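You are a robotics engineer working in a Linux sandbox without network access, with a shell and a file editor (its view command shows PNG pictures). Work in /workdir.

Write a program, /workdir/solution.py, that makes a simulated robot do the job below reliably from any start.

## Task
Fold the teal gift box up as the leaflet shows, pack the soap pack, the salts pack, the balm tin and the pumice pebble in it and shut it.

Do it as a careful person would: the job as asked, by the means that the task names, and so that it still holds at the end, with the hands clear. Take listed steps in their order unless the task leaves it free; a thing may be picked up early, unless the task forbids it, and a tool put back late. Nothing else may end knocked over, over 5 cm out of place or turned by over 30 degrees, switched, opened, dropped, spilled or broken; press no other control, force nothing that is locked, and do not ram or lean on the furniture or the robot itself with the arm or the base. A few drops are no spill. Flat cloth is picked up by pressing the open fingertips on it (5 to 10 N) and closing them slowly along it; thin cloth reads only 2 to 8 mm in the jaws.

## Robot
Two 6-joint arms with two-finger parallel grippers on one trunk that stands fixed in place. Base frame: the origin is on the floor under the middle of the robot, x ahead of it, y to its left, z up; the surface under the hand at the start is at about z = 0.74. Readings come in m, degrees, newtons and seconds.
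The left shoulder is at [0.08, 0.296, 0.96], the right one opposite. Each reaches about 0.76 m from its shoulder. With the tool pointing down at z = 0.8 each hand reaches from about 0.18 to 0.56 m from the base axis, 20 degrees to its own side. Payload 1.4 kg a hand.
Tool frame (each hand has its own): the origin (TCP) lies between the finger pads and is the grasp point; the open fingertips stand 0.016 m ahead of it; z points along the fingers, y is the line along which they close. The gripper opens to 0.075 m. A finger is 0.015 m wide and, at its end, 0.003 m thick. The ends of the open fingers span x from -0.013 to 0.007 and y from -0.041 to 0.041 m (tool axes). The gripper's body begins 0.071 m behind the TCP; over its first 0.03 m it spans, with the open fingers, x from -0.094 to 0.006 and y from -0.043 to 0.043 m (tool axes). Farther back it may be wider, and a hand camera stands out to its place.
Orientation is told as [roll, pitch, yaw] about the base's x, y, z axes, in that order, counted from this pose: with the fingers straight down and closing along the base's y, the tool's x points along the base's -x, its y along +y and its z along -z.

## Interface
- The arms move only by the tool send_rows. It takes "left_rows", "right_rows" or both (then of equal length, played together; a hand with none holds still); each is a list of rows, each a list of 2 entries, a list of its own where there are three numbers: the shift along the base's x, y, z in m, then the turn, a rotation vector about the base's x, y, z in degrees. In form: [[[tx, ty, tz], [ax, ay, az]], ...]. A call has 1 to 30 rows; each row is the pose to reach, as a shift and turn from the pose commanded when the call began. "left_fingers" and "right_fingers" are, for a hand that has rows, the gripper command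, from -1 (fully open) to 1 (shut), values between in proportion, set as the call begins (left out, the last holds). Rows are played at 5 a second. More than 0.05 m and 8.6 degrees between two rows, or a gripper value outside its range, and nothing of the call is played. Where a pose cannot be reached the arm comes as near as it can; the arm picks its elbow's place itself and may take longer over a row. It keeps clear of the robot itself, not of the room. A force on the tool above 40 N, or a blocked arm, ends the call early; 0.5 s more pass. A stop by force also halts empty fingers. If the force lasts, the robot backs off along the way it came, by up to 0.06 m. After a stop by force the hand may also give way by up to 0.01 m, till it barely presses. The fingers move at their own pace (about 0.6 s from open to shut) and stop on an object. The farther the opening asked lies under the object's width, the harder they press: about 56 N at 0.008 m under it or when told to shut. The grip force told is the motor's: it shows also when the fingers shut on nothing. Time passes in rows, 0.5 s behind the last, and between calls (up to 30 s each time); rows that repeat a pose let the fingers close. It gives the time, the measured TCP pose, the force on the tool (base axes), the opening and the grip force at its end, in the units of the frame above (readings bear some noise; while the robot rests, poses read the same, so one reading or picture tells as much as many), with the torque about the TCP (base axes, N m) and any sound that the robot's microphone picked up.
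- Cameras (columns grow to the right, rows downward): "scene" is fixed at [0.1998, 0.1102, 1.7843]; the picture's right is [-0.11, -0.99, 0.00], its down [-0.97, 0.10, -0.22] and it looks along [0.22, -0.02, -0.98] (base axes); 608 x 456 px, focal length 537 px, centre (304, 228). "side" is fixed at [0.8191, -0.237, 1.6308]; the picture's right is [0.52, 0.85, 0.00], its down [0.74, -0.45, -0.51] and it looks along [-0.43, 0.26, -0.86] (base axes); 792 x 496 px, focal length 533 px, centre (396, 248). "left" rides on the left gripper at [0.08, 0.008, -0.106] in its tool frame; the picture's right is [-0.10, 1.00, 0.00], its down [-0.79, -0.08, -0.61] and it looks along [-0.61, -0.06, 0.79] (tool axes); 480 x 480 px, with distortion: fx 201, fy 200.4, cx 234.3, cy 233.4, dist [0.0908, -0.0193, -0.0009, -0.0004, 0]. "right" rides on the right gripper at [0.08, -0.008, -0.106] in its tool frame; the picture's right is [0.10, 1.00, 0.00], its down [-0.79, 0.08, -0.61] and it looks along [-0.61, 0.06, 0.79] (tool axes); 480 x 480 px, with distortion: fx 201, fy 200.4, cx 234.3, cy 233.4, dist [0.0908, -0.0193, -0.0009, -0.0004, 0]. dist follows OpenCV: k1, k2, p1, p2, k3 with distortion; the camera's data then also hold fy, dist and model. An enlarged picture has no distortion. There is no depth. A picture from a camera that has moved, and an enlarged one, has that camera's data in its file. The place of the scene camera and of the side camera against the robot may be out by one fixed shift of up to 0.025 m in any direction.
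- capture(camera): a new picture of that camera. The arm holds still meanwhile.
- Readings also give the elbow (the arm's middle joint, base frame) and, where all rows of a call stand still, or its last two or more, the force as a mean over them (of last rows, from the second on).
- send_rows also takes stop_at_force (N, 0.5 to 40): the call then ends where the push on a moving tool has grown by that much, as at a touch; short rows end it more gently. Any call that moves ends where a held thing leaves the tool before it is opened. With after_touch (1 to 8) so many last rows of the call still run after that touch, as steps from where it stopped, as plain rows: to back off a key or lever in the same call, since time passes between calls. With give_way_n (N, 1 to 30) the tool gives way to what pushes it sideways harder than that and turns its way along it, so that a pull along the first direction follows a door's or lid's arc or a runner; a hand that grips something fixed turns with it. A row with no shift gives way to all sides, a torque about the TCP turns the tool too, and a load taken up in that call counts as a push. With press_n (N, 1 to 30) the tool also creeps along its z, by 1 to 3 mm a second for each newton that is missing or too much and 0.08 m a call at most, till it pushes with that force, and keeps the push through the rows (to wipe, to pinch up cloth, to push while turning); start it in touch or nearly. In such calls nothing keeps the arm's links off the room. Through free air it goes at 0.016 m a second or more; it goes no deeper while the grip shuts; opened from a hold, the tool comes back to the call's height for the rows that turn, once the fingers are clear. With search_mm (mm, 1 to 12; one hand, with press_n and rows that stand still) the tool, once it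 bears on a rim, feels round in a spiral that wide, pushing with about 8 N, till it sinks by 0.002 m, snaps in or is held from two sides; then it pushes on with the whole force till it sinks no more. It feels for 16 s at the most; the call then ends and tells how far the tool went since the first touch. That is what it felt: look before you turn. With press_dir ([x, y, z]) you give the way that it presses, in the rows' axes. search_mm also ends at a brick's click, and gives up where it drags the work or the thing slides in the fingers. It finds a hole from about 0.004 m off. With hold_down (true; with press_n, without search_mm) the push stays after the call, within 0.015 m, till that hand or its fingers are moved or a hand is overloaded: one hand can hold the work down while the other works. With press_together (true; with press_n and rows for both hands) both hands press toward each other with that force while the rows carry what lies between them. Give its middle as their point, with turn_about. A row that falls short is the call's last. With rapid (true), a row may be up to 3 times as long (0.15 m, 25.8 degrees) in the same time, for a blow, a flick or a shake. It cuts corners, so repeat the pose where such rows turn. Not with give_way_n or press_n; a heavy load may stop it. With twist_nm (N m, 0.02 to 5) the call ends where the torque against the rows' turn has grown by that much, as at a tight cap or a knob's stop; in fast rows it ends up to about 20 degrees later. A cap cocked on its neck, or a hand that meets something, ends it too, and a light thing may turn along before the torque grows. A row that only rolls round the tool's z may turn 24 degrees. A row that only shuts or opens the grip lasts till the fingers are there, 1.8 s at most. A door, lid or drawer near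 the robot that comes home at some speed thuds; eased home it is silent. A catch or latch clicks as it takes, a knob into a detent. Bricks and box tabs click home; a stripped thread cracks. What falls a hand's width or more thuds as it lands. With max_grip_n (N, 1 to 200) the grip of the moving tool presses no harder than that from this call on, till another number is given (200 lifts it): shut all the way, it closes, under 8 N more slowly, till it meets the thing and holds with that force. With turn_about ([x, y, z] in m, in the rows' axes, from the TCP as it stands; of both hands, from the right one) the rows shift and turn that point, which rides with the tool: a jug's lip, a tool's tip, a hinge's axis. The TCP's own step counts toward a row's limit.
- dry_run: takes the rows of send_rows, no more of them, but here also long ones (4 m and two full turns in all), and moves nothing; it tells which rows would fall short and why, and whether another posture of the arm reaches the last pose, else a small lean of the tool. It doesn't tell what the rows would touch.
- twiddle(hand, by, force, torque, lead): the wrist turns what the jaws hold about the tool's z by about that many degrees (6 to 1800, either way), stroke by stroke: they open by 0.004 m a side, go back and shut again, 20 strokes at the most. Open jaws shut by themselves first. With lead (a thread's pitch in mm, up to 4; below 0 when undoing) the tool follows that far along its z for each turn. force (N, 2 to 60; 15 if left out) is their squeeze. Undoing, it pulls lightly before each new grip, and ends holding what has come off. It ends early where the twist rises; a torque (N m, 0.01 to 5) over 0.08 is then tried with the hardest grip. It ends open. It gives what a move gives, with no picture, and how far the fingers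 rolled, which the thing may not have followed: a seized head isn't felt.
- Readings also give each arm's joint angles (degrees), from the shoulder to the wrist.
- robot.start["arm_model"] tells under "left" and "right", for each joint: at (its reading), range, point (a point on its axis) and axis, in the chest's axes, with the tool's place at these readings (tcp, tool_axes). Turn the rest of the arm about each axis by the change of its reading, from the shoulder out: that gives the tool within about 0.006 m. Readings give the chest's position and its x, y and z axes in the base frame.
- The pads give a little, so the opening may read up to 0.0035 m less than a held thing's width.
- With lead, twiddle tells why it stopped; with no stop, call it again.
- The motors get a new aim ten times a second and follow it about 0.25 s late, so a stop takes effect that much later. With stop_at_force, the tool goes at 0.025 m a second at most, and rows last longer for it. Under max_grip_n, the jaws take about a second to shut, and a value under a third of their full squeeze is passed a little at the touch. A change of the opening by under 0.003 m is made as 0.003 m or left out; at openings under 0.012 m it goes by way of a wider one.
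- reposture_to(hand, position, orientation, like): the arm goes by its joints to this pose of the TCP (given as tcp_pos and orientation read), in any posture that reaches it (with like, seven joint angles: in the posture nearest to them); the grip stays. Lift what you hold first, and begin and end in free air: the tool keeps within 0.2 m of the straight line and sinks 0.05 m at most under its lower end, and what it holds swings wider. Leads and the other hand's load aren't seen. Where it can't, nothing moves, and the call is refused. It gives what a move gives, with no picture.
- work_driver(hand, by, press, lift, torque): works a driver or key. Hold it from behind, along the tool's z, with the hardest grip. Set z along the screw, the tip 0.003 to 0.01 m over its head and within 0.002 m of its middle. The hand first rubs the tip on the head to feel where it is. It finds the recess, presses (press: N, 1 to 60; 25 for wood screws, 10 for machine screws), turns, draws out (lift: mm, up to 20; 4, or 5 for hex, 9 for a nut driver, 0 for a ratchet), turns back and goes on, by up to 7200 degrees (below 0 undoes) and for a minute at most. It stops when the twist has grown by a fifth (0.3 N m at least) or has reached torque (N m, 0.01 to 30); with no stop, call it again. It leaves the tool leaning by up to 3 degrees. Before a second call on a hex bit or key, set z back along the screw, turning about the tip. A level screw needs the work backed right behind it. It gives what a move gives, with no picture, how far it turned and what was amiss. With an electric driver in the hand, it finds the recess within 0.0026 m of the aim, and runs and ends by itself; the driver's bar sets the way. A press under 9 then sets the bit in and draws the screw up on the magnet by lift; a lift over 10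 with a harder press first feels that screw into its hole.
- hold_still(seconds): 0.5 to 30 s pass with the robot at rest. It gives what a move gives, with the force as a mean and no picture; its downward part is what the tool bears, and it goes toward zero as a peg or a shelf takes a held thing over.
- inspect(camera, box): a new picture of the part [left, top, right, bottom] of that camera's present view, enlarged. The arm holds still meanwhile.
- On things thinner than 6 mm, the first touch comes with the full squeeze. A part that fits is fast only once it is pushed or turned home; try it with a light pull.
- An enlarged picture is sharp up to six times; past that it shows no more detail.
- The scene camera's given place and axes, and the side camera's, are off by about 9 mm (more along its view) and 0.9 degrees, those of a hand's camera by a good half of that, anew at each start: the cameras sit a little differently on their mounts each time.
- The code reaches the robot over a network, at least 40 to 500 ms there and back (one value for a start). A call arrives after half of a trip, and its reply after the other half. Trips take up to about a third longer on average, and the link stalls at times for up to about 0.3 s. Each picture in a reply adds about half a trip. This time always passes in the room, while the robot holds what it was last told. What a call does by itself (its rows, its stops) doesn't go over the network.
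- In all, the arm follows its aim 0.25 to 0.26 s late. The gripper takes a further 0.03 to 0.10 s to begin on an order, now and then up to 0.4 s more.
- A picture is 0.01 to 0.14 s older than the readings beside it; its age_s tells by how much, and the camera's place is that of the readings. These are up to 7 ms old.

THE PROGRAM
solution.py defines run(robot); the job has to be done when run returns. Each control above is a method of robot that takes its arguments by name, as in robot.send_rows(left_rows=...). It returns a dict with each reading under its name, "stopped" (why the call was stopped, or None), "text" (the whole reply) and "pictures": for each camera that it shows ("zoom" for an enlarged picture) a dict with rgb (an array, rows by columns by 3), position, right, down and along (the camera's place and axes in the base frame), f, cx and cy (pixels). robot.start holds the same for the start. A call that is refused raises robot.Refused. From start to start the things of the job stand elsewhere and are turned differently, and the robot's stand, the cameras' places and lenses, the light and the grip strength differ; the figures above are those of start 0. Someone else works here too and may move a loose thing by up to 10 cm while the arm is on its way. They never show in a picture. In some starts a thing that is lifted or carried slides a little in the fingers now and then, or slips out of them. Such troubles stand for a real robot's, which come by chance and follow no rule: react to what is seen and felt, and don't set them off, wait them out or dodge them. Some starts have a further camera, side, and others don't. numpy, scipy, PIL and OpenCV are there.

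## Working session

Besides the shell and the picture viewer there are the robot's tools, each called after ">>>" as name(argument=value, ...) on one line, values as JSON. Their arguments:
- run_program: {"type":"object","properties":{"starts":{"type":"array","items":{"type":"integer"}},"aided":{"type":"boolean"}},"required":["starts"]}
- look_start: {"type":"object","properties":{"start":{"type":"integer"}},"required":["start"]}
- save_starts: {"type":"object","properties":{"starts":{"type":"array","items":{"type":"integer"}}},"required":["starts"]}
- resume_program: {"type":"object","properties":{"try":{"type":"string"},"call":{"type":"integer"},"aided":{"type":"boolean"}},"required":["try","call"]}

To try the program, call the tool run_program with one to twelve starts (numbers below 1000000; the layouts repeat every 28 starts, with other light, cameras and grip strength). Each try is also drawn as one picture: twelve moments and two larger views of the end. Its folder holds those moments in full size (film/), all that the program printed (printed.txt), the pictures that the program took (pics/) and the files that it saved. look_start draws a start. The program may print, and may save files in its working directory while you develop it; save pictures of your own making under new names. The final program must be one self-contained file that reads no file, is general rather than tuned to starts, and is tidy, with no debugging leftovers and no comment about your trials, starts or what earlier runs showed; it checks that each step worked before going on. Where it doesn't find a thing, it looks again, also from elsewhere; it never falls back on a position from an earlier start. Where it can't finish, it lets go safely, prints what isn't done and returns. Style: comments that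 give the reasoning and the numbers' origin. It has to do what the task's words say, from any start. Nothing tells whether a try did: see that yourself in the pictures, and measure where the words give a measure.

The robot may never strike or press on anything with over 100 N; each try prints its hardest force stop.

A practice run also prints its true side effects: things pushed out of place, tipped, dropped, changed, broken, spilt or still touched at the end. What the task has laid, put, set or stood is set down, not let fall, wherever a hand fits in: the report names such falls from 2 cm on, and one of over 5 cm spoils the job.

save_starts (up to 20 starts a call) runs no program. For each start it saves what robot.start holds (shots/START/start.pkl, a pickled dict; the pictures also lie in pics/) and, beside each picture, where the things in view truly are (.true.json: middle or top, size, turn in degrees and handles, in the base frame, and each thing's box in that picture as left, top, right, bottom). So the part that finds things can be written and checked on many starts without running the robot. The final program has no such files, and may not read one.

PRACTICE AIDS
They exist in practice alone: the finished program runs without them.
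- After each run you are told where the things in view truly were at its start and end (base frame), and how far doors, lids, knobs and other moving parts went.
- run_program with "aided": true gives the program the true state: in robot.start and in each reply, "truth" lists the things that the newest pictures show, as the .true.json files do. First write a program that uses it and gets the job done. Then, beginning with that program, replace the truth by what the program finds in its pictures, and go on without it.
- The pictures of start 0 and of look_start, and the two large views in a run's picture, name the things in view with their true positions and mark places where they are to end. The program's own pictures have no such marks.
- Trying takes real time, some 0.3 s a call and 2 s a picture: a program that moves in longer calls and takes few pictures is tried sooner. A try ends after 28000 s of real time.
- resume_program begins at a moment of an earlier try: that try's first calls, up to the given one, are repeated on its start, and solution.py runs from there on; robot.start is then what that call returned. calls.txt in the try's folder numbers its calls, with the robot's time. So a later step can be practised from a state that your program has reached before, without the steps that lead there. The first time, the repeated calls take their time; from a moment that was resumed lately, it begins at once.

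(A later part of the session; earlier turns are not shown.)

```bash
cd /workdir && cat b.sh o.sh && cat dev/main.py && grep -n "def \|^class " src/p3.py src/p1.py
```

```text
cd /workdir; cat src/p[0-9].py dev/dbg.py dev/${M:-main}.py > solution.py; echo "LAST=\"${L:-z}\"" >> solution.py
if [ -n "$1" ]; then echo "STATE='$(base64 -w0 runs/$1/mark_$2.pkl)'" >> solution.py; grep "MARK $2 " runs/$1/out.txt; fi
python3 -m py_compile solution.py
cd /workdir/runs; n=$(ls | sort -V | tail -1 | cut -c1-3); for d in ${n}_*; do echo "== $d"; sed -n "/${1:-.}/,\$p" $d/out.txt | tr -s ' ' | grep -Ev "${2:-XXXX}"; done
def main(j):
    steps=dict(a=lambda:(j.find_blank(),j.survey()),b=lambda:j.fold_flap('far side',150,80),c=lambda:j.fold_flap('near side',150,80),
      d=lambda:[j.turn_ear(e+' front ear',146) for e in('far','near')],e=lambda:[j.turn_ear(e+' back ear',157) for e in('far','near')],f=lambda:j.start_flap('inner wall'),g=j.roll_front,
      h=lambda:j.lift_lid(88,0),i=lambda:j.flatten('far wing',166),j=lambda:j.flatten('near wing',166),k=lambda:j.flatten('lid flap',174),l=j.pack_all,m=j.shut)
    for k,f in steps.items():
        if getattr(j,'done','')<k<=LAST: f(); j.done=k; mark(k)
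LAST='z'
src/p3.py:9:def shapes(name, angles):
src/p3.py:13:def raised(pose, by, pace=0.7):
src/p3.py:17:def pressing(pose, newtons):
src/p3.py:21:def landing(pose):
src/p3.py:27:def eased(way):
src/p3.py:34:class Flap:
src/p3.py:44:    def __init__(self, box, name, arm, along, facing, lean):
src/p3.py:57:    def angle(self):
src/p3.py:60:    def ray(self, angle):
src/p3.py:63:    def axes(self, rock):
src/p3.py:66:    def straddle(self, rock, width, press=0.0, inside=0.0, above=0.0, pace=0.7):
src/p3.py:72:    def inner_tip(self):
src/p3.py:77:    def by_faces(self, angle, press=0.0, torque=0.0, pace=0.7, box=None):
src/p3.py:84:class Job:
src/p3.py:87:    def __init__(self, robot):
src/p3.py:97:    def go(self, arm, *poses, **options):
src/p3.py:103:    def clamp(self, arm, pose):
src/p3.py:111:    def dwell(self):
src/p3.py:115:    def rest_pose(self, arm):
src/p3.py:118:    def route(self, arm, goal, width):
src/p3.py:124:        def column(pose, height):
src/p3.py:132:        def across(a, b):
src/p3.py:152:    def travel(self, arm, goal, width=OPEN):
src/p3.py:159:    def release(self, arm):
src/p3.py:167:    def park(self, *arms):
src/p3.py:173:    def stand_clear(self):
src/p3.py:178:    def obstacles(self, box, but=()):
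src/p3.py:187:    def room(self, arm, pose, width, obstacles, others=None):
src/p3.py:197:    def look(self, arm, slid=0.3, moved=()):
src/p3.py:214:    def approach(self, arm, aim, width=OPEN):
src/p3.py:224:    def survey(self):
src/p3.py:236:    def find_blank(self):
src/p3.py:260:    def way_to(self, place):
src/p3.py:263:    def places(self):
src/p3.py:265:        def cost(place):
src/p3.py:276:    def suit(self, plan, good, what):
src/p3.py:278:        def merit(place):  # the box won't end exactly there
src/p3.py:293:    def carry(self, place):
src/p3.py:317:    def stances(self, name, box, leans):
src/p3.py:323:    def plan_flap(self, name, box, way=()):
src/p3.py:333:            def free(rock):
src/p3.py:355:    def plan_fold(self, name, box, most):
src/p3.py:359:            def free(rock):
src/p3.py:367:    def bite(self, flap, press):
src/p3.py:391:    def stroke(self, flap, press):
src/p3.py:417:    def hover(self, flap):
src/p3.py:420:    def pry(self, flap):
src/p3.py:433:    def start_flap(self, name):
src/p3.py:439:    def seize(self, flap):
src/p3.py:458:    def let_go(self, flap, angles=range(36, 64, 3), *moved):
src/p3.py:466:    def fold_flap(self, name, most, least):
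src/p3.py:485:    def flatten(self, name, most):
src/p3.py:512:    def plan_hold(self, arm, box, work, spots, rocks):
src/p3.py:526:    def hold(self, arm, work, spots, rocks=(0,), press=12):
src/p3.py:532:    def ear_pose(self, box, name, angle, facing, lean, upright=True):
src/p3.py:541:    def plan_ear(self, name, box, most):
src/p3.py:546:            def free(angle, above=0):
src/p3.py:554:    def turn_ear(self, name, most):
src/p3.py:563:            def poses(*ends):
src/p3.py:566:            def over(height, pace=0.7):
src/p3.py:602:    def pin(self, arm, aim, press):
src/p3.py:609:    def roll_front(self):
src/p3.py:614:        def lifted(angle, push=0.0, box=self.box):
src/p3.py:618:        def thumb(y, z, width, rock=0.0, push=0.0, press=0.0, box=self.box):
src/p3.py:622:        def brace(x, y, z, width, push=0.0, press=0.0, box=self.box):
src/p3.py:627:        def ridge(y, z, press=0.0, box=self.box):
src/p3.py:630:        def plan(box):
src/p3.py:696:    def lift_lid(self, top, rock):
src/p3.py:699:        def way(box):
src/p3.py:703:        def plan(box):
src/p3.py:718:    def shut(self):
src/p3.py:721:        def axes(box, lean):
src/p3.py:724:        def ramp(angle, box=self.box):
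src/p3.py:730:        def touch(wall, lid, along, lean, box=self.box):
src/p3.py:735:        def wall(above, box=self.box):
src/p3.py:738:        def plan(box):
src/p3.py:771:    def grip(self, place, yaw, lean):
src/p3.py:776:    def plan_pack(self, name, thing, arms):
src/p3.py:782:            def best(place, yaws, width):
src/p3.py:792:    def pick(self, name, thing):
src/p3.py:816:    def pack(self, name, thing):
src/p3.py:818:        def held():
src/p3.py:846:    def pack_all(self):
src/p1.py:23:class GiveUp(Exception):
src/p1.py:29:def vec(*values):
src/p1.py:33:def sin(angle):
src/p1.py:37:def cos(angle):
src/p1.py:41:def atan2(y, x):
src/p1.py:45:def norm(v):
src/p1.py:49:def unit(v):
src/p1.py:53:def cross(a, b):
src/p1.py:57:def heading(angle):
src/p1.py:61:def turn(rotvec):
src/p1.py:65:def turn_of(matrix):
src/p1.py:69:def tool_axes(z, x):
src/p1.py:82:def ball_row(a, b, radii, count):
src/p1.py:86:def gap(a, b):
src/p1.py:102:def hand_balls(pose, width):
src/p1.py:109:class Arm:
src/p1.py:124:    def __init__(self, name, reply):
src/p1.py:134:    def read(self, reply):
src/p1.py:139:    def restart(self):
src/p1.py:146:    def trim(self):
src/p1.py:154:    def base(self):
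src/p1.py:158:    def pose(self):
src/p1.py:162:    def goal(self):
src/p1.py:165:    def chain(self, q):
src/p1.py:178:    def solve(self, pose):
src/p1.py:192:    def slack(self, q):
src/p1.py:195:    def balls(self, q, width):
src/p1.py:203:    def present_balls(self):
src/p1.py:206:    def clearance(self, q, width, obstacles=None):
src/p1.py:214:    def comfort(self, poses, width=OPEN, obstacles=None):
src/p1.py:223:    def wound(self, q, load):
src/p1.py:228:    def order(self, q, load):
src/p1.py:237:class Motion:
src/p1.py:243:    def __init__(self, robot):
src/p1.py:248:    def other(self, arm):
src/p1.py:251:    def rows_between(self, a, b):
src/p1.py:255:    def move(self, paths, **options):
src/p1.py:271:    def play(self, tracks, width=None, squeeze=200, wait=0):
```

>>> resume_program(try="054_start0", call=250, aided=true)

```text
start 0: the program ran to its end; ended at 828 s after 96 calls; force stops 0; side effects: none; picture: runs/068_start0/film.png
truly, at the start (base frame, m): teal gift box middle [0.386, 0.062, 0.741], turned -159.0 degrees; soap pack middle [0.326, 0.433, 0.751], turned -120.0 degrees; teal gift box inside top [0.387, 0.061, 0.743], turned -159.0 degrees; salts pack middle [0.531, -0.302, 0.751], turned -141.0 degrees; balm tin middle [0.316, -0.292, 0.75], turned 1.0 degrees; pumice pebble middle [0.446, 0.416, 0.751], turned 67.0 degrees; teal gift box inner wall middle [0.325, 0.221, 0.741], turned to 0.0 degrees (shut 90.0, open 0.0); teal gift box right back ear middle [0.311, -0.091, 0.741], turned to 0.0 degrees (shut 90.0, open 0.0); teal gift box wall top middle [0.335, 0.196, 0.741], turned to -0.0 degrees (shut 90.0, open 0.0); teal gift box front wall middle [0.344, 0.17, 0.741], turned to -0.0 degrees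 (shut 90.0, open 0.0); teal gift box right lid wing middle [0.361, -0.194, 0.741], turned to 0.0 degrees (shut 90.0, open 0.0); teal gift box back wall middle [0.428, -0.046, 0.741], turned to -0.0 degrees (shut 90.0, open 0.0); teal gift box right side middle [0.269, 0.017, 0.741], turned to 0.0 degrees (shut 90.0, open 0.0); teal gift box left front ear middle [0.461, 0.217, 0.741], turned to -0.0 degrees (shut 90.0, open 0.0); teal gift box right front ear middle [0.227, 0.126, 0.741], turned to -0.0 degrees (shut 90.0, open 0.0); teal gift box lid middle [0.468, -0.149, 0.741], turned to 0.0 degrees (shut 90.0, open 0.0)
truly, at the end (base frame, m): teal gift box middle [0.476, 0.074, 0.741], turned 159.0 degrees; soap pack middle [0.326, 0.433, 0.751], turned -120.0 degrees; teal gift box inside top [0.476, 0.073, 0.743], turned 159.0 degrees; salts pack middle [0.53, -0.307, 0.751], turned -146.0 degrees; balm tin middle [0.316, -0.292, 0.75], turned 1.0 degrees; pumice pebble middle [0.446, 0.416, 0.751], turned 67.0 degrees; teal gift box lid flap middle [0.359, -0.229, 0.757], turned to 50.4 degrees (shut 90.0, open 0.0); teal gift box right front ear middle [0.441, 0.183, 0.766], turned to 89.6 degrees (shut 90.0, open 0.0); teal gift box lid middle [0.395, -0.137, 0.742], turned to -0.1 degrees (shut 90.0, open 0.0); teal gift box right side middle [0.382, 0.111, 0.766], turned to 89.3 degrees (shut 90.0, open 0.0); teal gift box left lid wing middle [0.501, -0.181, 0.742], turned to 0.4 degrees (shut 90.0, open 0.0); teal gift box wall top middle [0.508, 0.157, 0.79], turned to 89.6 degrees (shut 90.0, open 0.0); teal gift box front wall middle [0.51, 0.16, 0.766], turned to 89.4 degrees (shut 90.0, open 0.0); teal gift box right lid wing middle [0.286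, -0.098, 0.742], turned to 0.1 degrees (shut 90.0, open 0.0); teal gift box inner wall middle [0.507, 0.153, 0.766], turned to 89.5 degrees (shut 90.0, open 0.0)
truly, parts that move: teal gift box inner wall turns from 90 (shut) to 0 (open) degrees: 0 at the start, 0 to 122.8 on the way, 89.5 at the end; teal gift box right back ear turns from 90 (shut) to 0 (open) degrees: 0 at the start, 0 to 92.3 on the way, 91.7 at the end; teal gift box wall top turns from 90 (shut) to 0 (open) degrees: -0 at the start, -0 to 91 on the way, 89.6 at the end; teal gift box front wall turns from 90 (shut) to 0 (open) degrees: -0 at the start, -0.9 to 90.6 on the way, 89.4 at the end; teal gift box right lid wing turns from 90 (shut) to 0 (open) degrees: 0 at the start, 0 to 0.2 on the way, 0.1 at the end; teal gift box back wall turns from 90 (shut) to 0 (open) degrees: -0 at the start, -1.6 to 0.2 on the way, 0.1 at the end; teal gift box right side turns from 90 (shut) to 0 (open) degrees: 0 at the start, 0 to 89.3 on the way, 89.3 at the end; teal gift box left front ear turns from 90 (shut) to 0 (open) degrees: -0 at the start, -0 to 123.2 on the way, 89.6 at the end
```

```bash
cd /workdir && sed -n 1,260p src/p3.py
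```

```text
# ----------------------------------------------------------------------------------------------- the job

# Where the things go in the box, clear of the lid's wings and flap and with room for the fingers between the rows.
SPOTS = {"soap pack": (43, 36), "pumice pebble": (-43, 36), "salts pack": (43, -36), "balm tin": (-43, -36)}
GENTLE = 12.0  # a squeeze that carries ten times a thing's weight and spares the cartons


def shapes(name, angles):
    return [{name: angle} for angle in angles]


def raised(pose, by, pace=0.7):
    return Pose(pose.p + EZ * by, pose.R, pace=pace)


def pressing(pose, newtons):
    return pose._replace(load=vec(0, 0, -newtons, 0, 0, 0))


def landing(pose):
    """Waypoints down to a pose that presses. The tips touch first and take the load next, for joints that are
    wound up in the air would swing them aside."""
    return raised(pose, 12, 0.35), raised(pose, -6, 0.13), pressing(pose, -0.6 * pose.load[2]), pose


def eased(way):
    """Rows along a way of joint angles that slow down towards its end, so that the arm doesn't swing past it."""
    left = np.r_[0, np.cumsum(np.abs(np.diff(way[::-1], axis=0)).max(1))]  # degrees that remain, from the end back
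    rows = sorted({*left[left > 14], *(each for each in (0, 0.3, 0.8, 1.7, 3.2, 5.7, 9.5, 14) if each < left[-1] + 1e-6)})
    return np.column_stack([np.interp(rows[::-1], left, joint) for joint in np.transpose(way[::-1])])


class Flap:
    """One hand's poses at a flap, in the plane across its crease.

    The jaws straddle the flap: the inner fingertip is on the box's side of the crease, the outer pad at the free
    edge. `rock` leans the hand towards the box; `lean` tilts it along the crease, which only helps the reach.
    """

    INSIDE = 20.0  # where the inner tip comes down; closing draws it about 8 mm towards the crease
    STEEP = 24.0  # from this angle on, the closing jaws turn a flap upright

    def __init__(self, box, name, arm, along, facing, lean):
        self.box, self.name, self.arm, self.lean = box, name, arm, lean * facing
        panel = PANELS[name]
        self.out = panel.out
        self.crease = panel.crease + panel.axis * along
        self.length = panel.length
        self.wide = panel.length + self.INSIDE + 7  # the opening with which the jaws come down
        self.facing = panel.axis * facing
        self.dip, self.last = 0.0, 40.0  # how far the hand may rock either way
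        self.steep = self.STEEP
        self.level = -4.7  # the rock at which both fingertips bear, one on the card and one on the table

    @property
    def angle(self):
        return self.box[self.name]

    def ray(self, angle):
        return self.out * cos(angle) + EZ * sin(angle)

    def axes(self, rock):
        return turn(self.ray(rock) * self.lean) @ tool_axes(self.ray(rock - 90), self.facing)

    def straddle(self, rock, width, press=0.0, inside=0.0, above=0.0, pace=0.7):
        """The inner tip `inside` the crease, pressing."""
        tip = self.crease - self.out * inside + EZ * (above + CARD / 2)
        jaw, corner = self.ray(rock) * width, self.ray(rock + 90) * 5 * abs(sin(self.lean))
        return self.box.pose(tip + jaw / 2 + corner, self.axes(rock), -EZ * press, tip, pace=pace)

    def inner_tip(self):
        pose = self.arm.pose
        across = pose.R[:, 1] @ self.box.axes
        return self.box.from_base(pose.p) - across * np.sign(across @ self.out) * self.arm.width / 2

    def by_faces(self, angle, press=0.0, torque=0.0, pace=0.7, box=None):
        """The flap at this angle, with its outer 22 mm between the pads."""
        box = (box or self.box.pressed()).copy({self.name: angle})
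        pose = box.on(self.name, self.crease + self.out * (self.length - 22), self.axes(-90))
        return pose._replace(load=np.r_[-EZ * press, box.axes @ cross(self.out, EZ) * torque], pace=pace)


class Job:
    HOME = vec(405, 50, -6)  # the box's x, y and yaw at which the arms reach all its parts best

    def __init__(self, robot):
        self.motion = Motion(robot)
        self.left, self.right = self.arms = self.motion.arms
        self.sight = Sight(robot, self.arms)
        self.box = self.sight.box
        self.edge, self.back = None, None  # x of the table's near edge, and of the end of the free space
        self.things = {}  # the last sighting of each thing that is still on the table

    # ------------------------------------------------------------------------------------ getting about

    def go(self, arm, *poses, **options):
        other = self.motion.other(arm)
        if other.pin and not other.load.any():  # a stop takes the pressure off both arms
            self.motion.move({other: [other.pin]})
        return self.motion.move({arm: poses}, **options)

    def clamp(self, arm, pose):
        """Shut the jaws in a pose, and tell whether they hold one card. On one that yields, they take their time."""
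        for squeeze in (50, 200, 45, 200):
            if self.go(arm, pose, width=0, squeeze=squeeze, wait=3) and arm.squeeze > 33:
                break
            where(arm, "weak %d" % squeeze)  #D
        return 1 < arm.width < 4

    def dwell(self):
        """A crease that is held folded for a while keeps 58 % of its angle, instead of 52 %."""
        self.motion.robot.hold_still(seconds=18)

    def rest_pose(self, arm):
        return Pose(vec(270, 480 * arm.side, 940), turn(EZ * 40 * arm.side) @ DOWN)

    def route(self, arm, goal, width):
        """Joint angles that lead up, across and down to a pose, by the lowest way that is clear."""
        start = arm.goal
        others, card = self.motion.other(arm).present_balls(), self.box.balls()
        rest = arm.solve(self.rest_pose(arm))

        def column(pose, height):
            """Straight up from a pose, drawing in towards the shoulder where the arm is too short for that."""
            qs = []
            for z in np.linspace(pose.p[2], max(pose.p[2], height), 2 + int(max(height - pose.p[2], 0) / 40)):
                q = arm.solve(Pose(vec(*pose.p[:2], z), pose.R))
                qs.append(np.clip(q, arm.LOW + arm.offset, arm.HIGH + arm.offset))
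            return qs if pose.p[2] < height else qs[:1]

        def across(a, b):
            rows = self.motion.rows_between(arm.chain(a)[0], arm.chain(b)[0])
            return list(np.linspace(a, b, 2 + int(max(rows / 0.8, np.abs(b - a).max() / 7))))[1:]

        best = None
        for detour, height in itertools.product((False, True), (75, 120, 180, 260)):
            up, down = column(start, TABLE + height), column(goal, TABLE + height)[::-1]
            middle = across(up[-1], rest) + across(rest, down[0]) if detour else across(up[-1], down[0])
            room = 99
            for q in middle[:-1]:
                balls = arm.balls(q, width)
                room = min(room, arm.clearance(q, width, others) + 8, gap(balls, card),
                           (balls[:, 2] - balls[:, 3]).min() - TABLE - THING_HEIGHT)
            if best is None or room > best[0] + 3:
                best = room, up[1:] + middle + down[1:]
            if room > 15:
                break
        note("route %s %.0f" % (arm.name, best[0]), best[0] < 10)  #D
        return best[1]

    def travel(self, arm, goal, width=OPEN):
        for _ in range(3):
            qs = eased([arm.aim + arm.offset, *self.route(arm, raised(goal, 9), max(width or 0, arm.width)), arm.solve(goal)])
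            if self.motion.play({arm: [(q, np.zeros(6)) for q in qs]}, width, wait=1):
                return
        raise GiveUp(f"the {arm.name} arm does not get to where it is needed")

    def release(self, arm):
        """Stop pressing and let go of the card, in that order: a hand that opened under load would hit the table."""
        arm.pin = None
        if arm.load.any():
            self.go(arm, raised(arm.goal, 0), raised(arm.goal, 3, 0.1))
        if 1 < arm.width < 14:
            self.go(arm, raised(arm.pose, 0), width=30, wait=1)

    def park(self, *arms):
        for arm in arms:
            if norm(arm.goal.p - self.rest_pose(arm).p) > 40:
                self.release(arm)
                self.travel(arm, self.rest_pose(arm), None)

    def stand_clear(self):
        for arm in self.arms:
            self.release(arm)
        self.park(*sorted(self.arms, key=lambda arm: -arm.pose.p[2]))

    def obstacles(self, box, but=()):
        """The things on the table and the raised panels, but for those that hang on some creases, as balls."""
        balls = [box.balls([name for name in PANELS if not set(lineage(name)) & set(but)])]
        for name in set(self.things) - set(but):
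            thing = self.things[name]
            grid = np.array(list(itertools.product((-1, 0, 1), (-1, 1), (0,)))) * (vec(*THINGS[name], 0) / 2 - 10)
            balls.append(np.column_stack([grid @ turn(EZ * thing.yaw).T + thing.place + EZ * 9, np.full(6, 13)]))
        return np.vstack(balls)

    def room(self, arm, pose, width, obstacles, others=None):
        """What is to spare in a pose: joint travel, and room to the robot, the table and the obstacles."""
        spare = arm.comfort([pose], width, others)
        if spare < 0:
            return spare
        hand = hand_balls(pose, width)
        return min(spare, (hand[:, 2] - hand[:, 3])[HAND_ABOVE_TIPS].min() - TABLE - 5, gap(hand, obstacles) - 2)

    # ------------------------------------------------------------------------------------------ looking

    def look(self, arm, slid=0.3, moved=()):
        """Look at the box with a hand's camera and the scene camera. If it isn't as expected, look again with
        the arms out of the way, and give False: the hands are then no longer where they were."""
        views = [self.sight.take("scene", self.box.outlines())] + ([self.sight.take(arm.name)] if arm else [])
        good = self.sight.update(views, slid, moved)
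        keep(views, self)  #D
        if not good:
            note("LOST %.2f" % self.sight.matched)  #D
            self.stand_clear()
            self.sight.search(self.sight.take("scene"), np.arange(-60, 61, 6))
            others = [shapes(name, range(0, 125, 5)) for name in CREASES if self.box[name] > 10]
            views = [self.sight.take("scene", self.box.outlines())]
            if not self.sight.update(views, 30, [*moved, *others]):
                keep(views, self)  #D
                raise GiveUp("the box is not seen in the shape it should have")
        return good

    def approach(self, arm, aim, width=OPEN):
        """Bring a hand to the pose that `aim` works out from the box's place, and measure that place from there."""
        for _ in range(3):
            before = self.box.origin
            self.travel(arm, aim(), width)
            if self.look(arm, 2) and norm(self.box.origin - before) < 12:
                arm.trim()
                return
        raise GiveUp("the box is not seen from the hand")

    def survey(self):
        """Find the things on the table in enlarged pictures of its two halves."""
        self.stand_clear()
        self.things = {}
        for side in (1, -1):
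            middle, reach = vec(480, side * 350), vec(290, 330)
            corners = [vec(*middle + reach * signs, TABLE) for signs in itertools.product((-1, 1), repeat=2)]
            for name, thing in find_things(self.sight.take("scene", np.array(corners)), middle, reach, 2).items():
                if thing.misfit <= self.things.get(name, thing).misfit:
                    self.things[name] = thing
        seen(self.things)  #D

    def find_blank(self):
        self.stand_clear()
        self.box.numbers[:2] = 450, 0
        for _ in range(3):
            scene = self.sight.take("scene")
            self.sight.search(scene, np.arange(-180, 180, 6))
            if self.sight.update([scene], 30):
                break
        else:
            raise GiveUp("the flat blank is not in view")
        for x, y, z, yaw in ((400, 240, 940, 0), (330, 170, 930, -75), (400, 290, 880, -95)):
            self.motion.move({arm: [Pose(vec(x, y * arm.side, z), turn(EZ * yaw * arm.side) @ DOWN, pace=0.9)]
                              for arm in self.arms}, width=OPEN)
            for arm in self.arms:
                view = self.sight.take(arm.name)
                self.sight.find_mount(view)
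                self.sight.update([view])
        self.sight.place(scene)
        self.edge = self.sight.table_edge(scene) or 150.0
        self.back = self.box.origin[0] + 215  # the leaflet stands behind the blank, just clear of its corners
        note("edge %s B%s" % (self.edge, berr()))  #D

    # ----------------------------------------------------------------------------------- moving the box

    def way_to(self, place):
```

```bash
cd /workdir && cp src/p3.py bak/p3_068.py && ./o.sh " D l" holder | cut -c1-260
```

```text
== 068_start0
317 D l p[-56 80 12] e[-1 -3 -3] w8.4 g42 F[ 0 -3 9] B[ 1 -8 2] wt57/0 iw122/66 ns88/85
321 touch r p[33 69 28] e[7 2 9] w26.9 g0 F[ -9 -17 3] B[ 4 -7 3] wt60/0 iw120/66
322 stop r p[35 67 14] e[ 9 -1 2] w26.4 g0 F[ 4 2 12] B[ 5 -6 3] wt59/0
323 wall l p[-56 82 12] e[ 0 2 -1] w8.4 g43 F[-1 -1 14] B[ 5 -6 3] 
325 open l p[-57 83 9] e[-1 1 -2] w39.6 g0 F[ 2 -1 3] B[ 5 -5 3] wt58/0 iw119/66
327 over l p[-53 81 72] e[2 1 0] w0.0 g38 F[1 1 3] B[ 5 -5 3] 
329 press 15 89.0 88.2 l p[-54 81 50] e[ 1 2 -1] w0.0 g38 F[ 3 1 16] B[ 5 -5 3] wt66/0 iw112/66
 >> 330 heard: click, click
330 press 22 89.0 88.8 l p[-55 80 48] e[ 0 1 -3] w0.0 g38 F[ 0 1 20] B[ 5 -5 3] wt81/0 iw98/66 ns89/85
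331 press 27 89.0 88.8 l p[-57 80 46] e[-2 1 -5] w0.0 g38 F[-2 1 25] B[ 5 -5 3] wt82/0
332 press 32 89.0 89.0 l p[-59 80 41] e[ -4 1 -10] w0.0 g38 F[-1 1 29] B[ 5 -5 3] wt85/0 iw95/66
333 press 37 89.1 89.2 l p[-60 79 39] e[ -5 0 -12] w0.0 g38 F[ 2 1 31] B[ 5 -5 3] wt89/0 iw91/66
337 press 8 89.1 89.2 l p[-54 81 49] e[ 1 1 -2] w0.0 g38 F[ 0 2 10] B[ 6 -3 3] 
338 press 22 89.2 89.2 l p[-55 81 47] e[ 0 2 -4] w0.0 g38 F[ 0 1 22] B[ 6 -3 3] 
339 press 37 89.2 89.2 l p[-60 80 39] e[ -5 1 -12] w0.0 g37 F[ 1 1 33] B[ 6 -3 3] wt90/0 iw90/66
345 r5 l p[-342 290 202] e[2 2 2] w0.0 g38 F[3 2 2] B[ 6 -4 3] lf50/51 fs?/91 ffe?/87 fbe?/93 nbe?/91
MARK g 346 T827
```

```bash
cd /workdir && sed -n 260,860p src/p3.py
```

```text
    def way_to(self, place):
        return [self.box.pressed(each) for each in np.linspace(self.box.numbers[:3], place, 4)]

    def places(self):
        """Places to work at, the best first: near home, and reached without shoving a thing."""
        def cost(place):
            shove = 0
            for box in self.way_to(place)[1:]:
                hull = cv2.convexHull(box.outlines()[:, :2].astype(np.float32))
                for name, thing in self.things.items():
                    shove = max(shove, cv2.pointPolygonTest(hull, thing.place[:2].tolist(), True) + THINGS[name][0] / 2)
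            return norm((place - self.HOME) * (1, 0.4, 1.5)) + 2 * shove + 50 * max(hull[..., 0].max() - self.back, 0)

        grid = itertools.product(range(378, 480, 14), range(-20, 160, 35), (-20, -13, -6, 0, 7))
        return sorted((place for place in grid if place[0] > self.edge + 65), key=cost)

    def suit(self, plan, good, what):
        """Get a plan whose merit is good, carrying the box to where there is one. `plan` gives (merit, plan)."""
        def merit(place):  # the box won't end exactly there
            return min(plan(self.box.copy(place=place + vec(4, 5, -1) * error))[0] for error in (-1, 0, 1))

        for lowest in (good, good - 4, good - 10):
            worth, best = plan(self.box)
            if worth >= lowest:
                return best
            merits = {}
            for place in self.places()[:100]:
                merits[place] = merit(place)
                if merits[place] >= good:
                    break
            self.carry(max(merits, key=merits.get))
        raise GiveUp(f"no arm can work at the {what}")

    def carry(self, place):
        """Slide the box by its lid flap, which lies within the right arm's reach wherever the blank is."""
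        flap = self.plan_flap("lid flap", self.box, self.way_to(place))[1]
        if flap is None:
            raise GiveUp("the box is out of reach")
        self.park(self.motion.other(flap.arm))
        self.seize(flap)
        aim = self.box.numbers[:3].copy()
        for _ in range(3):
            miss = place - self.box.numbers[:3]
            if (np.abs(miss) < (4, 10, 2)).all():
                break
            self.go(flap.arm, *[flap.by_faces(90, pace=0.35, box=self.box.pressed(aim + miss * part))
                                for part in (0.25, 0.5, 0.75, 1)], wait=1)
            aim += miss  # the soft arm trails under the box's friction
            self.box.numbers[:3] = place
            there = self.look(None, 10, [shapes("lid flap", [88])])
            note("carried %s to %s B%s" % (self.box.numbers[:3], np.round(place), berr()))  #D
            if not there:
                return
        self.let_go(flap)

    # -------------------------------------------------------------------------------------------- flaps

    def stances(self, name, box, leans):
        """The hand may lean well towards its camera; the other way, the fingers' sloping edges would meet the card."""
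        spots = {"side": (0, -50, 50), "wing": (-20, 20), "wall": (0, -22, 22), "flap": (0, -40, 40)}[name[-4:]]
        choices = itertools.product(self.arms, spots, (1, -1), leans)
        return [Flap(box, name, *choice) for choice in choices]

    def plan_flap(self, name, box, way=()):
        """The arm and stance that can rock farthest at a flap, leaning along the crease no more than needed.

        The hand must also be able to hold the flap with the box at each place along a way.
        """
        obstacles = self.obstacles(box.pressed(), [name])
        plans = []
        for flap in self.stances(name, box, (0, 6, -6, 12, -12)):  # a pad that leans more catches the edge by a corner only
            arm = flap.arm

            def free(rock):
                width = flap.wide if rock < 0 else flap.length
                extreme = flap.by_faces(90 + rock) if rock > 0 else flap.straddle(rock, width, 0, 12, 10)
                return min(self.room(arm, flap.straddle(rock, width, 20, flap.INSIDE * (rock < 0)), width, obstacles),
                           arm.comfort([extreme])) > 2

            # The outer fingertip has to come down either on the table or, with the flap's edge, well beyond it.
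            inland = box.to_base(flap.crease + flap.out * flap.length)[0] - self.edge
            room = min(self.room(arm, flap.straddle(0, flap.wide, 0, flap.INSIDE, above), flap.wide,
                                 obstacles) for above in (0, 35))
            if room < 2 or -9 < inland < 16 or inland < 8 - flap.length or not free(-3):
                continue
            if way and arm.comfort([raised(flap.by_faces(90, box=each), up) for each in way for up in (0, 45)]) < 3:
                continue
            flap.last = max(itertools.takewhile(free, (20, 30, 40, 45, 50, 55, 60)), default=0)
            if inland < 0:  # the outer finger can dip below the table's top
                flap.dip = min(itertools.takewhile(free, (-10, -15, -20)), default=0)
            extras = flap.last - flap.dip - 1.4 * abs(flap.lean) + min(room, 15)
            stretch = max(55 - arm.solve(flap.straddle(0, flap.wide))[2], 0)  # a straight arm doesn't land truly
            plans.append((min(flap.last, 40) + 0.3 * extras - stretch, flap))
        return max(plans, key=lambda plan: plan[0], default=(0, None))

    def plan_fold(self, name, box, most):
        """The stance in which a hand that holds a flap by its faces can turn it farthest."""
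        plans, obstacles = [], self.obstacles(box.pressed(), [name])
        for flap in self.stances(name, box, (0, 12, -12, 24, 36)):
            def free(rock):
                return self.room(flap.arm, flap.by_faces(90 + rock, rock / 5), CARD, obstacles) > 1

            if min(self.room(flap.arm, flap.straddle(0, OPEN, 0, 20, up), OPEN, obstacles) for up in (0, 55)) > 1:
                flap.last = max(itertools.takewhile(free, np.linspace(0, most - 90, 13)[[0, 4, 7, 9, 10, 11, 12]]), default=0)
                plans.append((90 + flap.last - 0.05 * abs(flap.lean), flap))
        return max(plans, key=lambda plan: plan[0], default=(0, None))

    def bite(self, flap, press):
        """Pin the card beside a flap's crease with the inner tip, and close the outer pad on the flap's edge.

        A flat edge is only caught with the outer tip on the table. So the hand lands a little on that tip, and
        slowly rocks off it under a light squeeze, which draws it up to the edge just before it lifts.
        Gives the rock at which the hand then stands and the height at which it reads, or None if it has no hold.
        """
        arm = flap.arm
        first = flap.dip or min(flap.level + flap.angle / 2, -1.5)
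        span = flap.length * cos(flap.angle - first)
        if not self.go(arm, *landing(flap.straddle(first, flap.wide, press, flap.INSIDE)), width=flap.wide):
            return None
        landed = flap.inner_tip()
        sunk = np.clip(landed[2] - CARD, -8, 4)
        tip(flap, "down")  #D
        rocks = np.full(6, first) if flap.dip or flap.angle > 17 else np.linspace(first, first + 6, 14)
        if not self.go(arm, *[flap.straddle(rock, span + 18, press, 18) for rock in rocks], width=span + 2, squeeze=5):
            return None
        slid = (flap.inner_tip() - landed) @ flap.out
        tip(flap, "pinch %.1f slid %.0f" % (first, slid))  #D
        if not flap.dip and flap.angle < 4:  # a tip that stays put while the jaws close bears all the weight
            flap.level += np.interp(slid, (2, 5, 9, 13), (-1.2, 0, 0, 1.2))
        return (rocks[-1], sunk) if arm.width > span + 3 else None

    def stroke(self, flap, press):
        """Bend a flap up from the table: the hand rocks about its inner tip and takes the edge along by friction.

        The squeeze is the most that the inner tip's friction holds: if that tip slides, the edge is shaken off.
        Gives the angles at which the flap may now rest, by what the jaws felt.
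        """
        arm, hold = flap.arm, self.bite(flap, press)
        low, high = flap.angle - 12, flap.angle + 9
        if hold:
            first, sunk = hold
            span = flap.length * cos(flap.angle - first)
            # Past 15 degrees the crease has given and the inner tip slides into it. Only an edge that lies well up
            # the pad stays on through that, so a flap that is still flat gets a short stroke first.
            short = flap.angle - flap.dip < 4 and flap.name != "inner wall"  # which has two creases to bend
            swing = 22 if short else min(min(flap.last, 55) - first, 80 - flap.angle)
            self.go(arm, *[flap.straddle(first + rock, span + inside, press, inside, sunk)
                           for rock in [0, 0, *np.linspace(0, swing, 1 + int(swing / 4.5))]
                           for inside in [np.interp(rock, (15, 30), (15, 3))]], width=span - 12, squeeze=0.6 * press)
            tip(flap, "rock")  #D
            high = max(high + 3, 0.75 * swing * (arm.width > span - 9))
        if arm.load.any():  # unload before opening, or the hand would drop onto the table
            self.go(arm, pressing(arm.goal, 3))
        self.go(arm, raised(arm.goal, 0), width=flap.wide, wait=1)
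        self.go(arm, raised(arm.goal, 20))
        return np.arange(max(low, 0), high + 1, 3)

    def hover(self, flap):
        self.approach(flap.arm, lambda: flap.straddle(0, flap.wide, 0, 12, max(35, flap.length * sin(flap.angle) + 12)))

    def pry(self, flap):
        """Stroke a flap till it stands steeply enough for the jaws, which would only jam a flatter one."""
        note("flap %s %s c%s f%s lean %d %d..%d" % (flap.name, flap.arm.name, flap.crease[:2], flap.facing[:2], flap.lean, flap.dip, flap.last))  #D
        self.hover(flap)
        for attempt in range(12):
            if flap.angle >= flap.steep:
                return
            soft = flap.angle > 17  # a crease that has been bent well past its limit
            angles = self.stroke(flap, 12 if soft else (15 if flap.dip else 20) + 2 * (attempt % 3))
            if not self.look(flap.arm, 5, [shapes(flap.name, angles)]):
                self.hover(flap)
        raise GiveUp(f"the {flap.name} does not come up from the table")

    def start_flap(self, name):
        if self.box[name] < Flap.STEEP:
            flap = self.suit(lambda box: self.plan_flap(name, box), 51, name)
            self.park(self.motion.other(flap.arm))
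            self.pry(flap)

    def seize(self, flap):
        """Get a flap upright between the pads. They close loosely at first, so that they can still slide up it."""
        arm = flap.arm
        for _ in range(3):
            self.pry(flap)
            inside = (OPEN - flap.length * cos(flap.angle)) / 2
            self.go(arm, flap.straddle(0, OPEN, inside=inside, above=flap.length + 10),
                    flap.straddle(0, OPEN, inside=inside, above=15),
                    flap.straddle(0, OPEN, inside=inside, above=2, pace=0.2), width=OPEN)
            self.go(arm, flap.straddle(0, 14, inside=2, above=5, pace=0.15), width=14, wait=3)
            tip(flap, "up")  #D
            if self.clamp(arm, flap.by_faces(90, pace=0.2)):
                tip(flap, "grasp")  #D
                return
            tip(flap, "NO grasp")  #D
            flap.steep = min(flap.angle + 4, 32)
            self.let_go(flap, range(0, int(flap.steep), 3))
        raise GiveUp(f"the {flap.name} slips out of the jaws")

    def let_go(self, flap, angles=range(36, 64, 3), *moved):
        self.go(flap.arm, raised(flap.arm.pose, 0), width=OPEN, wait=1)
        self.go(flap.arm, raised(flap.by_faces(90), 45))
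        ears = [shapes(name, range(-40, 5, 4)) for name in CREASES if PANELS[name].parent == flap.name]
        there = self.look(flap.arm, 8, [*moved, shapes(flap.name, angles), *ears])
        note("free B%s" % berr())  #D
        return there

    def fold_flap(self, name, most, least):
        """Fold a flap well past upright, so that it springs back to about there."""
        self.start_flap(name)
        for _ in range(3):
            flap = self.suit(lambda box: self.plan_fold(name, box, most), most - 7, name)
            self.park(self.motion.other(flap.arm))
            self.seize(flap)
            # Past 135 degrees a side's ears meet the walls and must bend back, which takes some pressing.
            self.go(flap.arm, *[flap.by_faces(angle, np.interp(angle, (130, 145), (2, 12)) if "side" in name else 8, 0.15)
                                for angle in np.linspace(90, 90 + flap.last, 10)], wait=2)
            if most > 130:
                self.dwell()
            tip(flap, "over")  #D
            self.go(flap.arm, *[flap.by_faces(angle) for angle in np.linspace(90 + flap.last, 90, 5)])
            self.let_go(flap, (90 + flap.last) * np.linspace(0.42, 0.62, 11))
            if flap.angle > least:
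                return flap
        raise GiveUp(f"the {name} does not stay up")

    def flatten(self, name, most):
        """Fold a flap nearly flat, farther than a hand can turn it: the inner tip pins the card just beyond the
        flap's reach, and the outer tip closes over it, rising only as it nears the crease."""
        self.fold_flap(name, 124, 54)
        flap = self.suit(lambda box: self.plan_flap(name, box), 42, name)
        arm, inside = flap.arm, flap.length + 2
        self.park(self.motion.other(arm))
        for extra in (0, 3, 6):
            self.hover(flap)
            start = flap.straddle(6, OPEN, 12, inside)
            self.go(arm, raised(start, 55), *landing(start), width=OPEN)
            left = max(180 - most - extra, 3)
            for width, rock in ((56, 18), (40, 28), (inside * sin(left) / sin(left + 22), 22)):
                self.go(arm, flap.straddle(rock, width, 12, inside), width=width, squeeze=20, wait=3)
                tip(flap, "flat")  #D
            self.dwell()
            self.go(arm, raised(arm.goal, 0), raised(arm.goal, 65, 0.4))
            self.go(arm, arm.goal, width=OPEN)
            self.look(arm, 5, [shapes(name, range(50, 130, 3))])
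            note("flattened B%s" % berr())  #D
            if flap.angle > 0.58 * most - 8:
                return
        if flap.angle < 80:
            raise GiveUp(f"the {name} does not stay folded")

    # --------------------------------------------------------------------------------------------- ears

    def plan_hold(self, arm, box, work, spots, rocks):
        """Where to press on the box, clear of the poses in which the other hand will work: (room, spot, axes)."""
        other = self.motion.other(arm)
        others = np.vstack([other.balls(q + other.wound(q, pose.load), 40) for pose in work for q in [other.solve(pose)]])
        others, obstacles, plans = others[others[:, 3] > 10], self.obstacles(box), []
        for spot, yaw, lean, rock in itertools.product(spots, range(0, 360, 30), (0, -12, 15, 28), rocks):
            axes = turn(EX * rock) @ turn(heading(yaw + 90) * lean) @ tool_axes(-EZ, heading(yaw))
< truncated lines 260-321 >
                self.go(arm, *poses(self.box[name], first))
                self.park(helper)
            if gripped:
                self.go(arm, *poses(first, top), wait=2)
                if top > most - 14:
                    self.dwell()
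                where(arm, "over")  #D
                self.go(arm, *poses(top, 0.6 * top + 5))
            self.go(arm, raised(arm.pose, 0), width=30, wait=1)
            self.go(arm, raised(arm.goal, 45))
            angles = top * np.linspace(0.35, 0.63, 12) if gripped else range(-32, 100, 4)
            self.look(arm, 8, [shapes(name, angles), shapes(side, range(74, 96, 3))])
            note("ear B%s" % berr())  #D
            if self.box[name] > 0.55 * top - 12:
                reached = top
            if reached > most - 14:
                return
        raise GiveUp(f"the {name} does not stay folded in")

    # -------------------------------------------------------------------------------------------- front

    def pin(self, arm, aim, press):
        """Pin the box to the table with a hand's closed fingertips."""
        self.park(self.motion.other(arm))
        self.approach(arm, lambda: raised(aim(), 50), 0)
        arm.pin = pressing(aim(), press)
        self.go(arm, *landing(arm.pin))

    def roll_front(self):
        arm, helper = self.left, self.right
        self.fold_flap("inner wall", 150, 72)
        flap, leaning = (Flap(self.box, "inner wall", arm, -30, -1, lean) for lean in (0, 29))

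        def lifted(angle, push=0.0, box=self.box):
            pose = flap.by_faces(90 - 0.35 * angle, box=box.copy({"front wall": angle}), pace=0.4)
            return pose._replace(load=np.r_[box.axes @ flap.ray(angle + 90) * push, 0, 0, 0])

        def thumb(y, z, width, rock=0.0, push=0.0, press=0.0, box=self.box):
            tip = vec(-55, y, z)
            return box.pose(tip - flap.ray(rock) * width / 2, leaning.axes(rock), vec(0, -push, -press), tip, pace=0.4)

        def brace(x, y, z, width, push=0.0, press=0.0, box=self.box):
            """The other hand, leaning away; the place is that of its lower tip."""
            axes = turn(EX * 42) @ tool_axes(vec(-0.07 if width else 0.15, 0, -1), heading(205))
            return box.pose(vec(x, y, z) + axes[:, 1] * width / 2, axes, vec(0, push, -press), vec(x, y, z), pace=0.3)

        def ridge(y, z, press=0.0, box=self.box):
            return box.pose(vec(-55, y, z), tool_axes(-EZ, -EY), -EZ * press)

        def plan(box):
            work = [lifted(0, 0, box), lifted(60, 3, box), thumb(175, 60, OPEN, -45, box=box), thumb(93, 15, 10, box=box), ridge(84, 50, 30, box)]
            return min(arm.comfort(work), helper.comfort([brace(-20, -20, CARD, 0, box=box), brace(32, 62, CARD, 27, box=box)])), None

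        self.suit(plan, 5, "front wall")
        self.pin(helper, lambda: brace(-20, -20, CARD, 0), 22)
        where(self.right, "holder")  #D
        self.seize(flap)
        self.go(arm, *[lifted(angle, 4 if angle < 20 else 2) for angle in np.linspace(0, 54, 7)], wait=5)
        where(arm, "front up"); where(self.right, "holder")  #D
        self.go(arm, lifted(44), lifted(30))
        self.go(arm, raised(arm.pose, 0), width=OPEN, wait=1)
        self.go(arm, arm.goal._replace(p=arm.goal.p - 45 * arm.goal.R[:, 2]), self.box.pose(vec(0, 135, 105), flap.axes(-20)), thumb(175, 60, OPEN, -45))
        self.look(arm, 5, [[{"front wall": a, "inner wall": b} for a in range(15, 50, 5) for b in range(55, 100, 7)]])
        arm.trim()
        where(arm, "rest")  #D
        self.go(arm, thumb(175, 10, OPEN, -45), thumb(135, 10, OPEN, -45), thumb(118, 24, OPEN, -45, 3),
                thumb(107, 31, OPEN, -45, 5), thumb(90, 33, OPEN, -45, 6), wait=1)
        where(arm, "A")  #D
        self.go(arm, thumb(90, 33, 50, -45, 6), width=50, wait=1)
        self.go(arm, thumb(90, 33, 30, -42, 6, 2), width=30, wait=1)
        where(arm, "B2")  #D
        self.go(arm, thumb(90, 33, 30, -20, 5, 5), thumb(90, 31, 30, 0, 4, 6), thumb(90, 22, 30, 0, 3, 8), wait=1)
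        where(arm, "C")  #D
        self.go(arm, thumb(90, 15, 17, 0, 1, 7), width=17, wait=2)
        self.go(arm, thumb(88, 15, 10, 0, 0, 6), width=0, squeeze=50, wait=5)
        where(arm, "D")  #D
        arm.pin = pressing(arm.pose, 8)
        self.go(arm, arm.pin)
        wall = self.box.from_base(arm.pose.p)[1]
        self.release(helper)
        self.go(helper, raised(helper.goal, 20))
        self.go(helper, brace(32, wall - 50, 14, 27), brace(32, wall - 22, 10, 27, 2), width=27, wait=2)
        where(helper, "touch")  #D
        foot = self.box.from_base(helper.pose.p - helper.pose.R[:, 1] * 13.5)[1]
        helper.pin = brace(32, foot, CARD, 27, 3, 14)
        self.go(helper, brace(32, foot, -3, 27, 2.5), brace(32, foot, CARD, 27, 3, 7), helper.pin, wait=1)
        where(helper, "stop"); snap((0, 70, 30), 300)  #D
        wall = self.box.from_base(arm.pose.p)[1]
        where(arm, "wall")  #D
        arm.pin = None
        self.go(arm, raised(arm.pose, 0))
        self.go(arm, arm.goal, width=40, wait=2)
        where(arm, "open")  #D
        self.go(arm, raised(arm.goal, 60, 0.4), ridge(wall, 78))
        self.go(arm, ridge(wall - 2, 72), width=0, wait=3)
        where(arm, "over")  #D
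        self.go(arm, *landing(ridge(wall - 2, 54, 8)))
        for press in (15, 22, 27, 32, 37):
            self.go(arm, ridge(wall - 3, 51, press), wait=2)
            where(arm, "press %d %.1f %.1f" % (press, G["an"].get("far side", 0), G["an"].get("near side", 0)))  #D
        snap((0, 70, 30), 300)  #D
        self.go(arm, ridge(wall - 3, 53, 8))
        self.go(helper, helper.pin, width=33, wait=2)
        for press in (8, 22, 37):
            self.go(arm, ridge(wall - 3, 51, press), wait=2)
            where(arm, "press %d %.1f %.1f" % (press, G["an"].get("far side", 0), G["an"].get("near side", 0)))  #D
        self.release(helper)
        self.go(helper, brace(32, foot - 50, 25, 27))
        self.release(arm)
        self.go(arm, raised(arm.goal, 30))
        self.stand_clear()
        where(arm, "r5"); snap((0, 70, 30), 300)  #D

    # ---------------------------------------------------------------------------------------------- lid

    def lift_lid(self, top, rock):
        """Swing back wall and lid up as one by the lid flap, while the left hand pins the box, and lower them again:
        the wall can't stay up before the lid is shut."""
        def way(box):
            return [flap.by_faces(90 + (rock - top) * part, box=box.copy({"back wall": top * part, "lid": 0}))
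                    for part in np.linspace(0, 1, 12)]

        def plan(box):
            work = way(box)[::-5]
            return min(self.right.comfort(work), self.plan_hold(self.left, box, work, spots, rocks)[0]), work

        self.start_flap("lid flap")
        flap = Flap(self.box, "lid flap", self.right, 30, 1, 28)  # only a leaning wrist gets that high
        spots, rocks = list(itertools.product((-30, 0, 30), (-20, 0))), (0, -15, -30)
        self.hold(self.left, self.suit(plan, 2, "lid"), spots, rocks)
        self.seize(flap)
        self.go(self.right, *way(self.box), wait=5)
        where(self.right, "lifted"); snap((0, -100, 80), 500)  #D
        self.go(self.right, *way(self.box)[::-1], wait=2)
        self.let_go(flap, range(10, 64, 3), shapes("back wall", range(0, 40, 2)))
        self.release(self.left)

    def shut(self):
        arm = self.right

        def axes(box, lean):
            return box.axes @ turn(EX * lean) @ tool_axes(-EZ, -EX)

        def ramp(angle, box=self.box):
            """The lid's end lies on the back of the leaning fingers, 25 mm from their tips."""
            end = box.copy({"back wall": angle, "lid": 0}).on("lid", vec(0, -314, 0), DOWN).p
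            lean = np.interp(angle, (20, 90), (55, 42))
            return Pose(end + axes(box, lean) @ vec(0, -8, 25), axes(box, lean), pace=0.45)

        def touch(wall, lid, along, lean, box=self.box):
            """The fingertips on the lid's outside, so far from its crease."""
            tips = box.copy({"back wall": wall, "lid": lid}).on("lid", vec(0, -139.5 - along, -1), DOWN).p
            return Pose(tips, axes(box, lean), pace=0.25)

        def wall(above, box=self.box):
            return box.pose(vec(0, 88, 30 + above), tool_axes(-EZ, -EX), pace=0.3)

        def plan(box):
            work = [ramp(6, box), ramp(60, box), ramp(90, box), touch(90, 28, 150, 35, box), touch(90, 90, 160, 15, box)]
            return min(arm.comfort(work), self.left.comfort([wall(0, box), wall(50, box)])), None

        self.suit(plan, 3, "lid")
        self.park(arm)
        self.approach(self.left, lambda: wall(45), 36)
        self.go(self.left, wall(25), wall(0))
        self.go(self.left, wall(0), width=0, squeeze=30, wait=3)
        self.go(self.left, pressing(wall(0), 5))
        where(self.left, "pinched")  #D
        behind = self.box.axes @ vec(0, -35, 0)
        self.approach(arm, lambda: Pose(ramp(6).p + behind + EZ * 60, ramp(6).R), 0)
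        self.go(arm, ramp(6)._replace(p=ramp(6).p + behind + EZ, pace=0.3), *map(ramp, range(6, 91, 7)))
        where(arm, "up"); snap((0, -50, 80), 500)  #D
        self.go(arm, *[touch(90, lid, 150, 42 - lid / 4) for lid in (7, 14, 21, 28)])
        where(arm, "broken"); snap((0, -50, 80), 500)  #D
        self.go(self.left, wall(0))
        self.go(self.left, wall(0), width=30, wait=1)
        self.go(self.left, wall(35), wall(35)._replace(p=wall(35).p - 2 * behind, pace=0.7))
        self.park(self.left)
        self.go(arm, touch(90, 28, 85, 35), *[touch(96, lid, 85, 42 - lid / 4) for lid in range(28, 62, 8)])
        where(arm, "wings"); snap((0, 0, 50), 400)  #D
        self.go(arm, *[touch(96, lid, 85, 42 - lid / 4) for lid in (66, 74, 82)])
        where(arm, "flap"); snap((0, 0, 50), 400)  #D
        self.go(arm, touch(90, 90, 160, 15), pressing(touch(90, 90, 160, 15), 20), wait=3)
        where(arm, "home"); snap((0, 0, 50), 400)  #D
        self.stand_clear()
        self.dwell()
        where(arm, "end"); snap((0, 0, 50), 400)  #D

    # ------------------------------------------------------------------------------------------ packing

    def grip(self, place, yaw, lean):
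        """A thing between the pads, with the fingertips 5 mm above what it lies on."""
        axes = turn(EZ * yaw) @ turn(EY * lean) @ tool_axes(-EZ, EX)
        return Pose(place + EZ * 12 + axes @ vec(4, 0, 7), axes)

    def plan_pack(self, name, thing, arms):
        """Which arm takes a thing across its width, and which way round it sets it down: (room, plan)."""
        plans, spot = [], self.box.to_base(vec(*SPOTS[name], CARD))
        obstacles = self.obstacles(self.box, [name])
        turns = range(0, 360, 30 if name == "balm tin" else 180)
        for arm, lean in itertools.product(arms, (0, 15, 30, 42)):
            def best(place, yaws, width):
                rooms = [min(self.room(arm, self.grip(place, yaw, lean), width, obstacles) + 5,
                             arm.comfort([raised(self.grip(place, yaw, lean), 75)])) for yaw in yaws]
                return max(rooms), yaws[np.argmax(rooms)]

            here, take = best(thing.place, [thing.yaw + each for each in turns], OPEN)
            there, put = best(spot, [self.box.numbers[2] + each for each in (0, 180)], THINGS[name][1] + 10)
            plans.append((min(here, there, 8) - 0.1 * lean - 0.002 * norm(thing.place - arm.base), (arm, lean, take, put)))
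        return max(plans, key=lambda plan: plan[0])

    def pick(self, name, thing):
        """Take a thing, after finding it again from above: it may have been moved. Gives the plan, or None."""
        arms = self.arms
        for _ in range(4):
            arm, lean, yaw, put = self.plan_pack(name, thing, arms)[1]
            arms = [arm]
            self.travel(arm, raised(self.grip(thing.place, yaw, lean), 85))
            view = self.sight.take(arm.name)
            arm.trim()
            self.sight.update([view])
            before, thing = thing, find_things(view, thing.place[:2], (150, 150), 1.5, thing.place[2] > TABLE).get(name)
            keep([view], self); seen({name: thing} if thing else {})  #D
            if thing is None:
                return None
            if name != "balm tin":
                yaw += (thing.yaw - before.yaw + 90) % 180 - 90
            pose = self.grip(thing.place, yaw, lean)
            if norm(thing.place - before.place) < 25:
                self.go(arm, raised(pose, 60), raised(pose, 25, 0.4), raised(pose, 0, 0.2))
                self.go(arm, pose, width=0, squeeze=GENTLE, wait=6)
                where(arm, "took")  #D
                return arm, lean, put
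        return None

    def pack(self, name, thing):
        """Move a thing to its spot in the box, as low as what lies between allows. False if it didn't get there."""
        def held():
            return abs(arm.width - THINGS[name][1]) < 9

        plan = self.pick(name, thing)
        if plan is None:
            return False
        arm, lean, yaw = plan
        put = self.grip(self.box.to_base(vec(*SPOTS[name], CARD)), yaw, lean)
        obstacles, start = self.obstacles(self.box, [name]), arm.goal
        poses = []
        for part in np.linspace(0, 1, 16):
            axes = arm.chain(arm.solve(start) * (1 - part) + arm.solve(put) * part)[0].R  # the way round that the wrist can go
            place = start.p + (put.p - start.p) * part
            near = obstacles[norm(obstacles[:, :2] - place[:2]) < 85]
            top = max((near[:, 2] + near[:, 3]).max(initial=0), TABLE)
            poses.append(Pose(vec(*place[:2], top + 18), self.grip(place, atan2(axes[1, 0], axes[0, 0]), lean).R))
        done = held() and self.go(arm, *poses, wait=1) and held()
        where(arm, "brought")  #D
        if done:
            self.look(None, 2)
            put = self.grip(self.box.to_base(vec(*SPOTS[name], CARD)), yaw, lean)
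            self.go(arm, raised(put, 52, 0.3), raised(put, 15, 0.3), raised(put, -2, 0.12), wait=1)
            done = held()
            where(arm, "put")  #D
        self.go(arm, raised(arm.pose, 0), width=min(max(arm.width, THINGS[name][1]) + 10, OPEN), wait=2)
        self.go(arm, raised(arm.goal, 30, 0.3), raised(arm.goal, 60))
        return done

    def pack_all(self):
        packed = set()
        for _ in range(12):
            self.survey()
            packed -= set(self.things)
            if len(packed) == len(THINGS):
                return
            if not self.things:
                break
            name = max(self.things, key=lambda name: self.plan_pack(name, self.things[name], self.arms)[0])
            note("pack %s %s" % (name, self.plan_pack(name, self.things[name], self.arms)[0]))  #D
            if self.pack(name, self.things[name]):
                packed.add(name)
                G.setdefault("packed", set()).add(name)  #D
        raise GiveUp("not packed: " + ", ".join(sorted(set(THINGS) - packed)))
```

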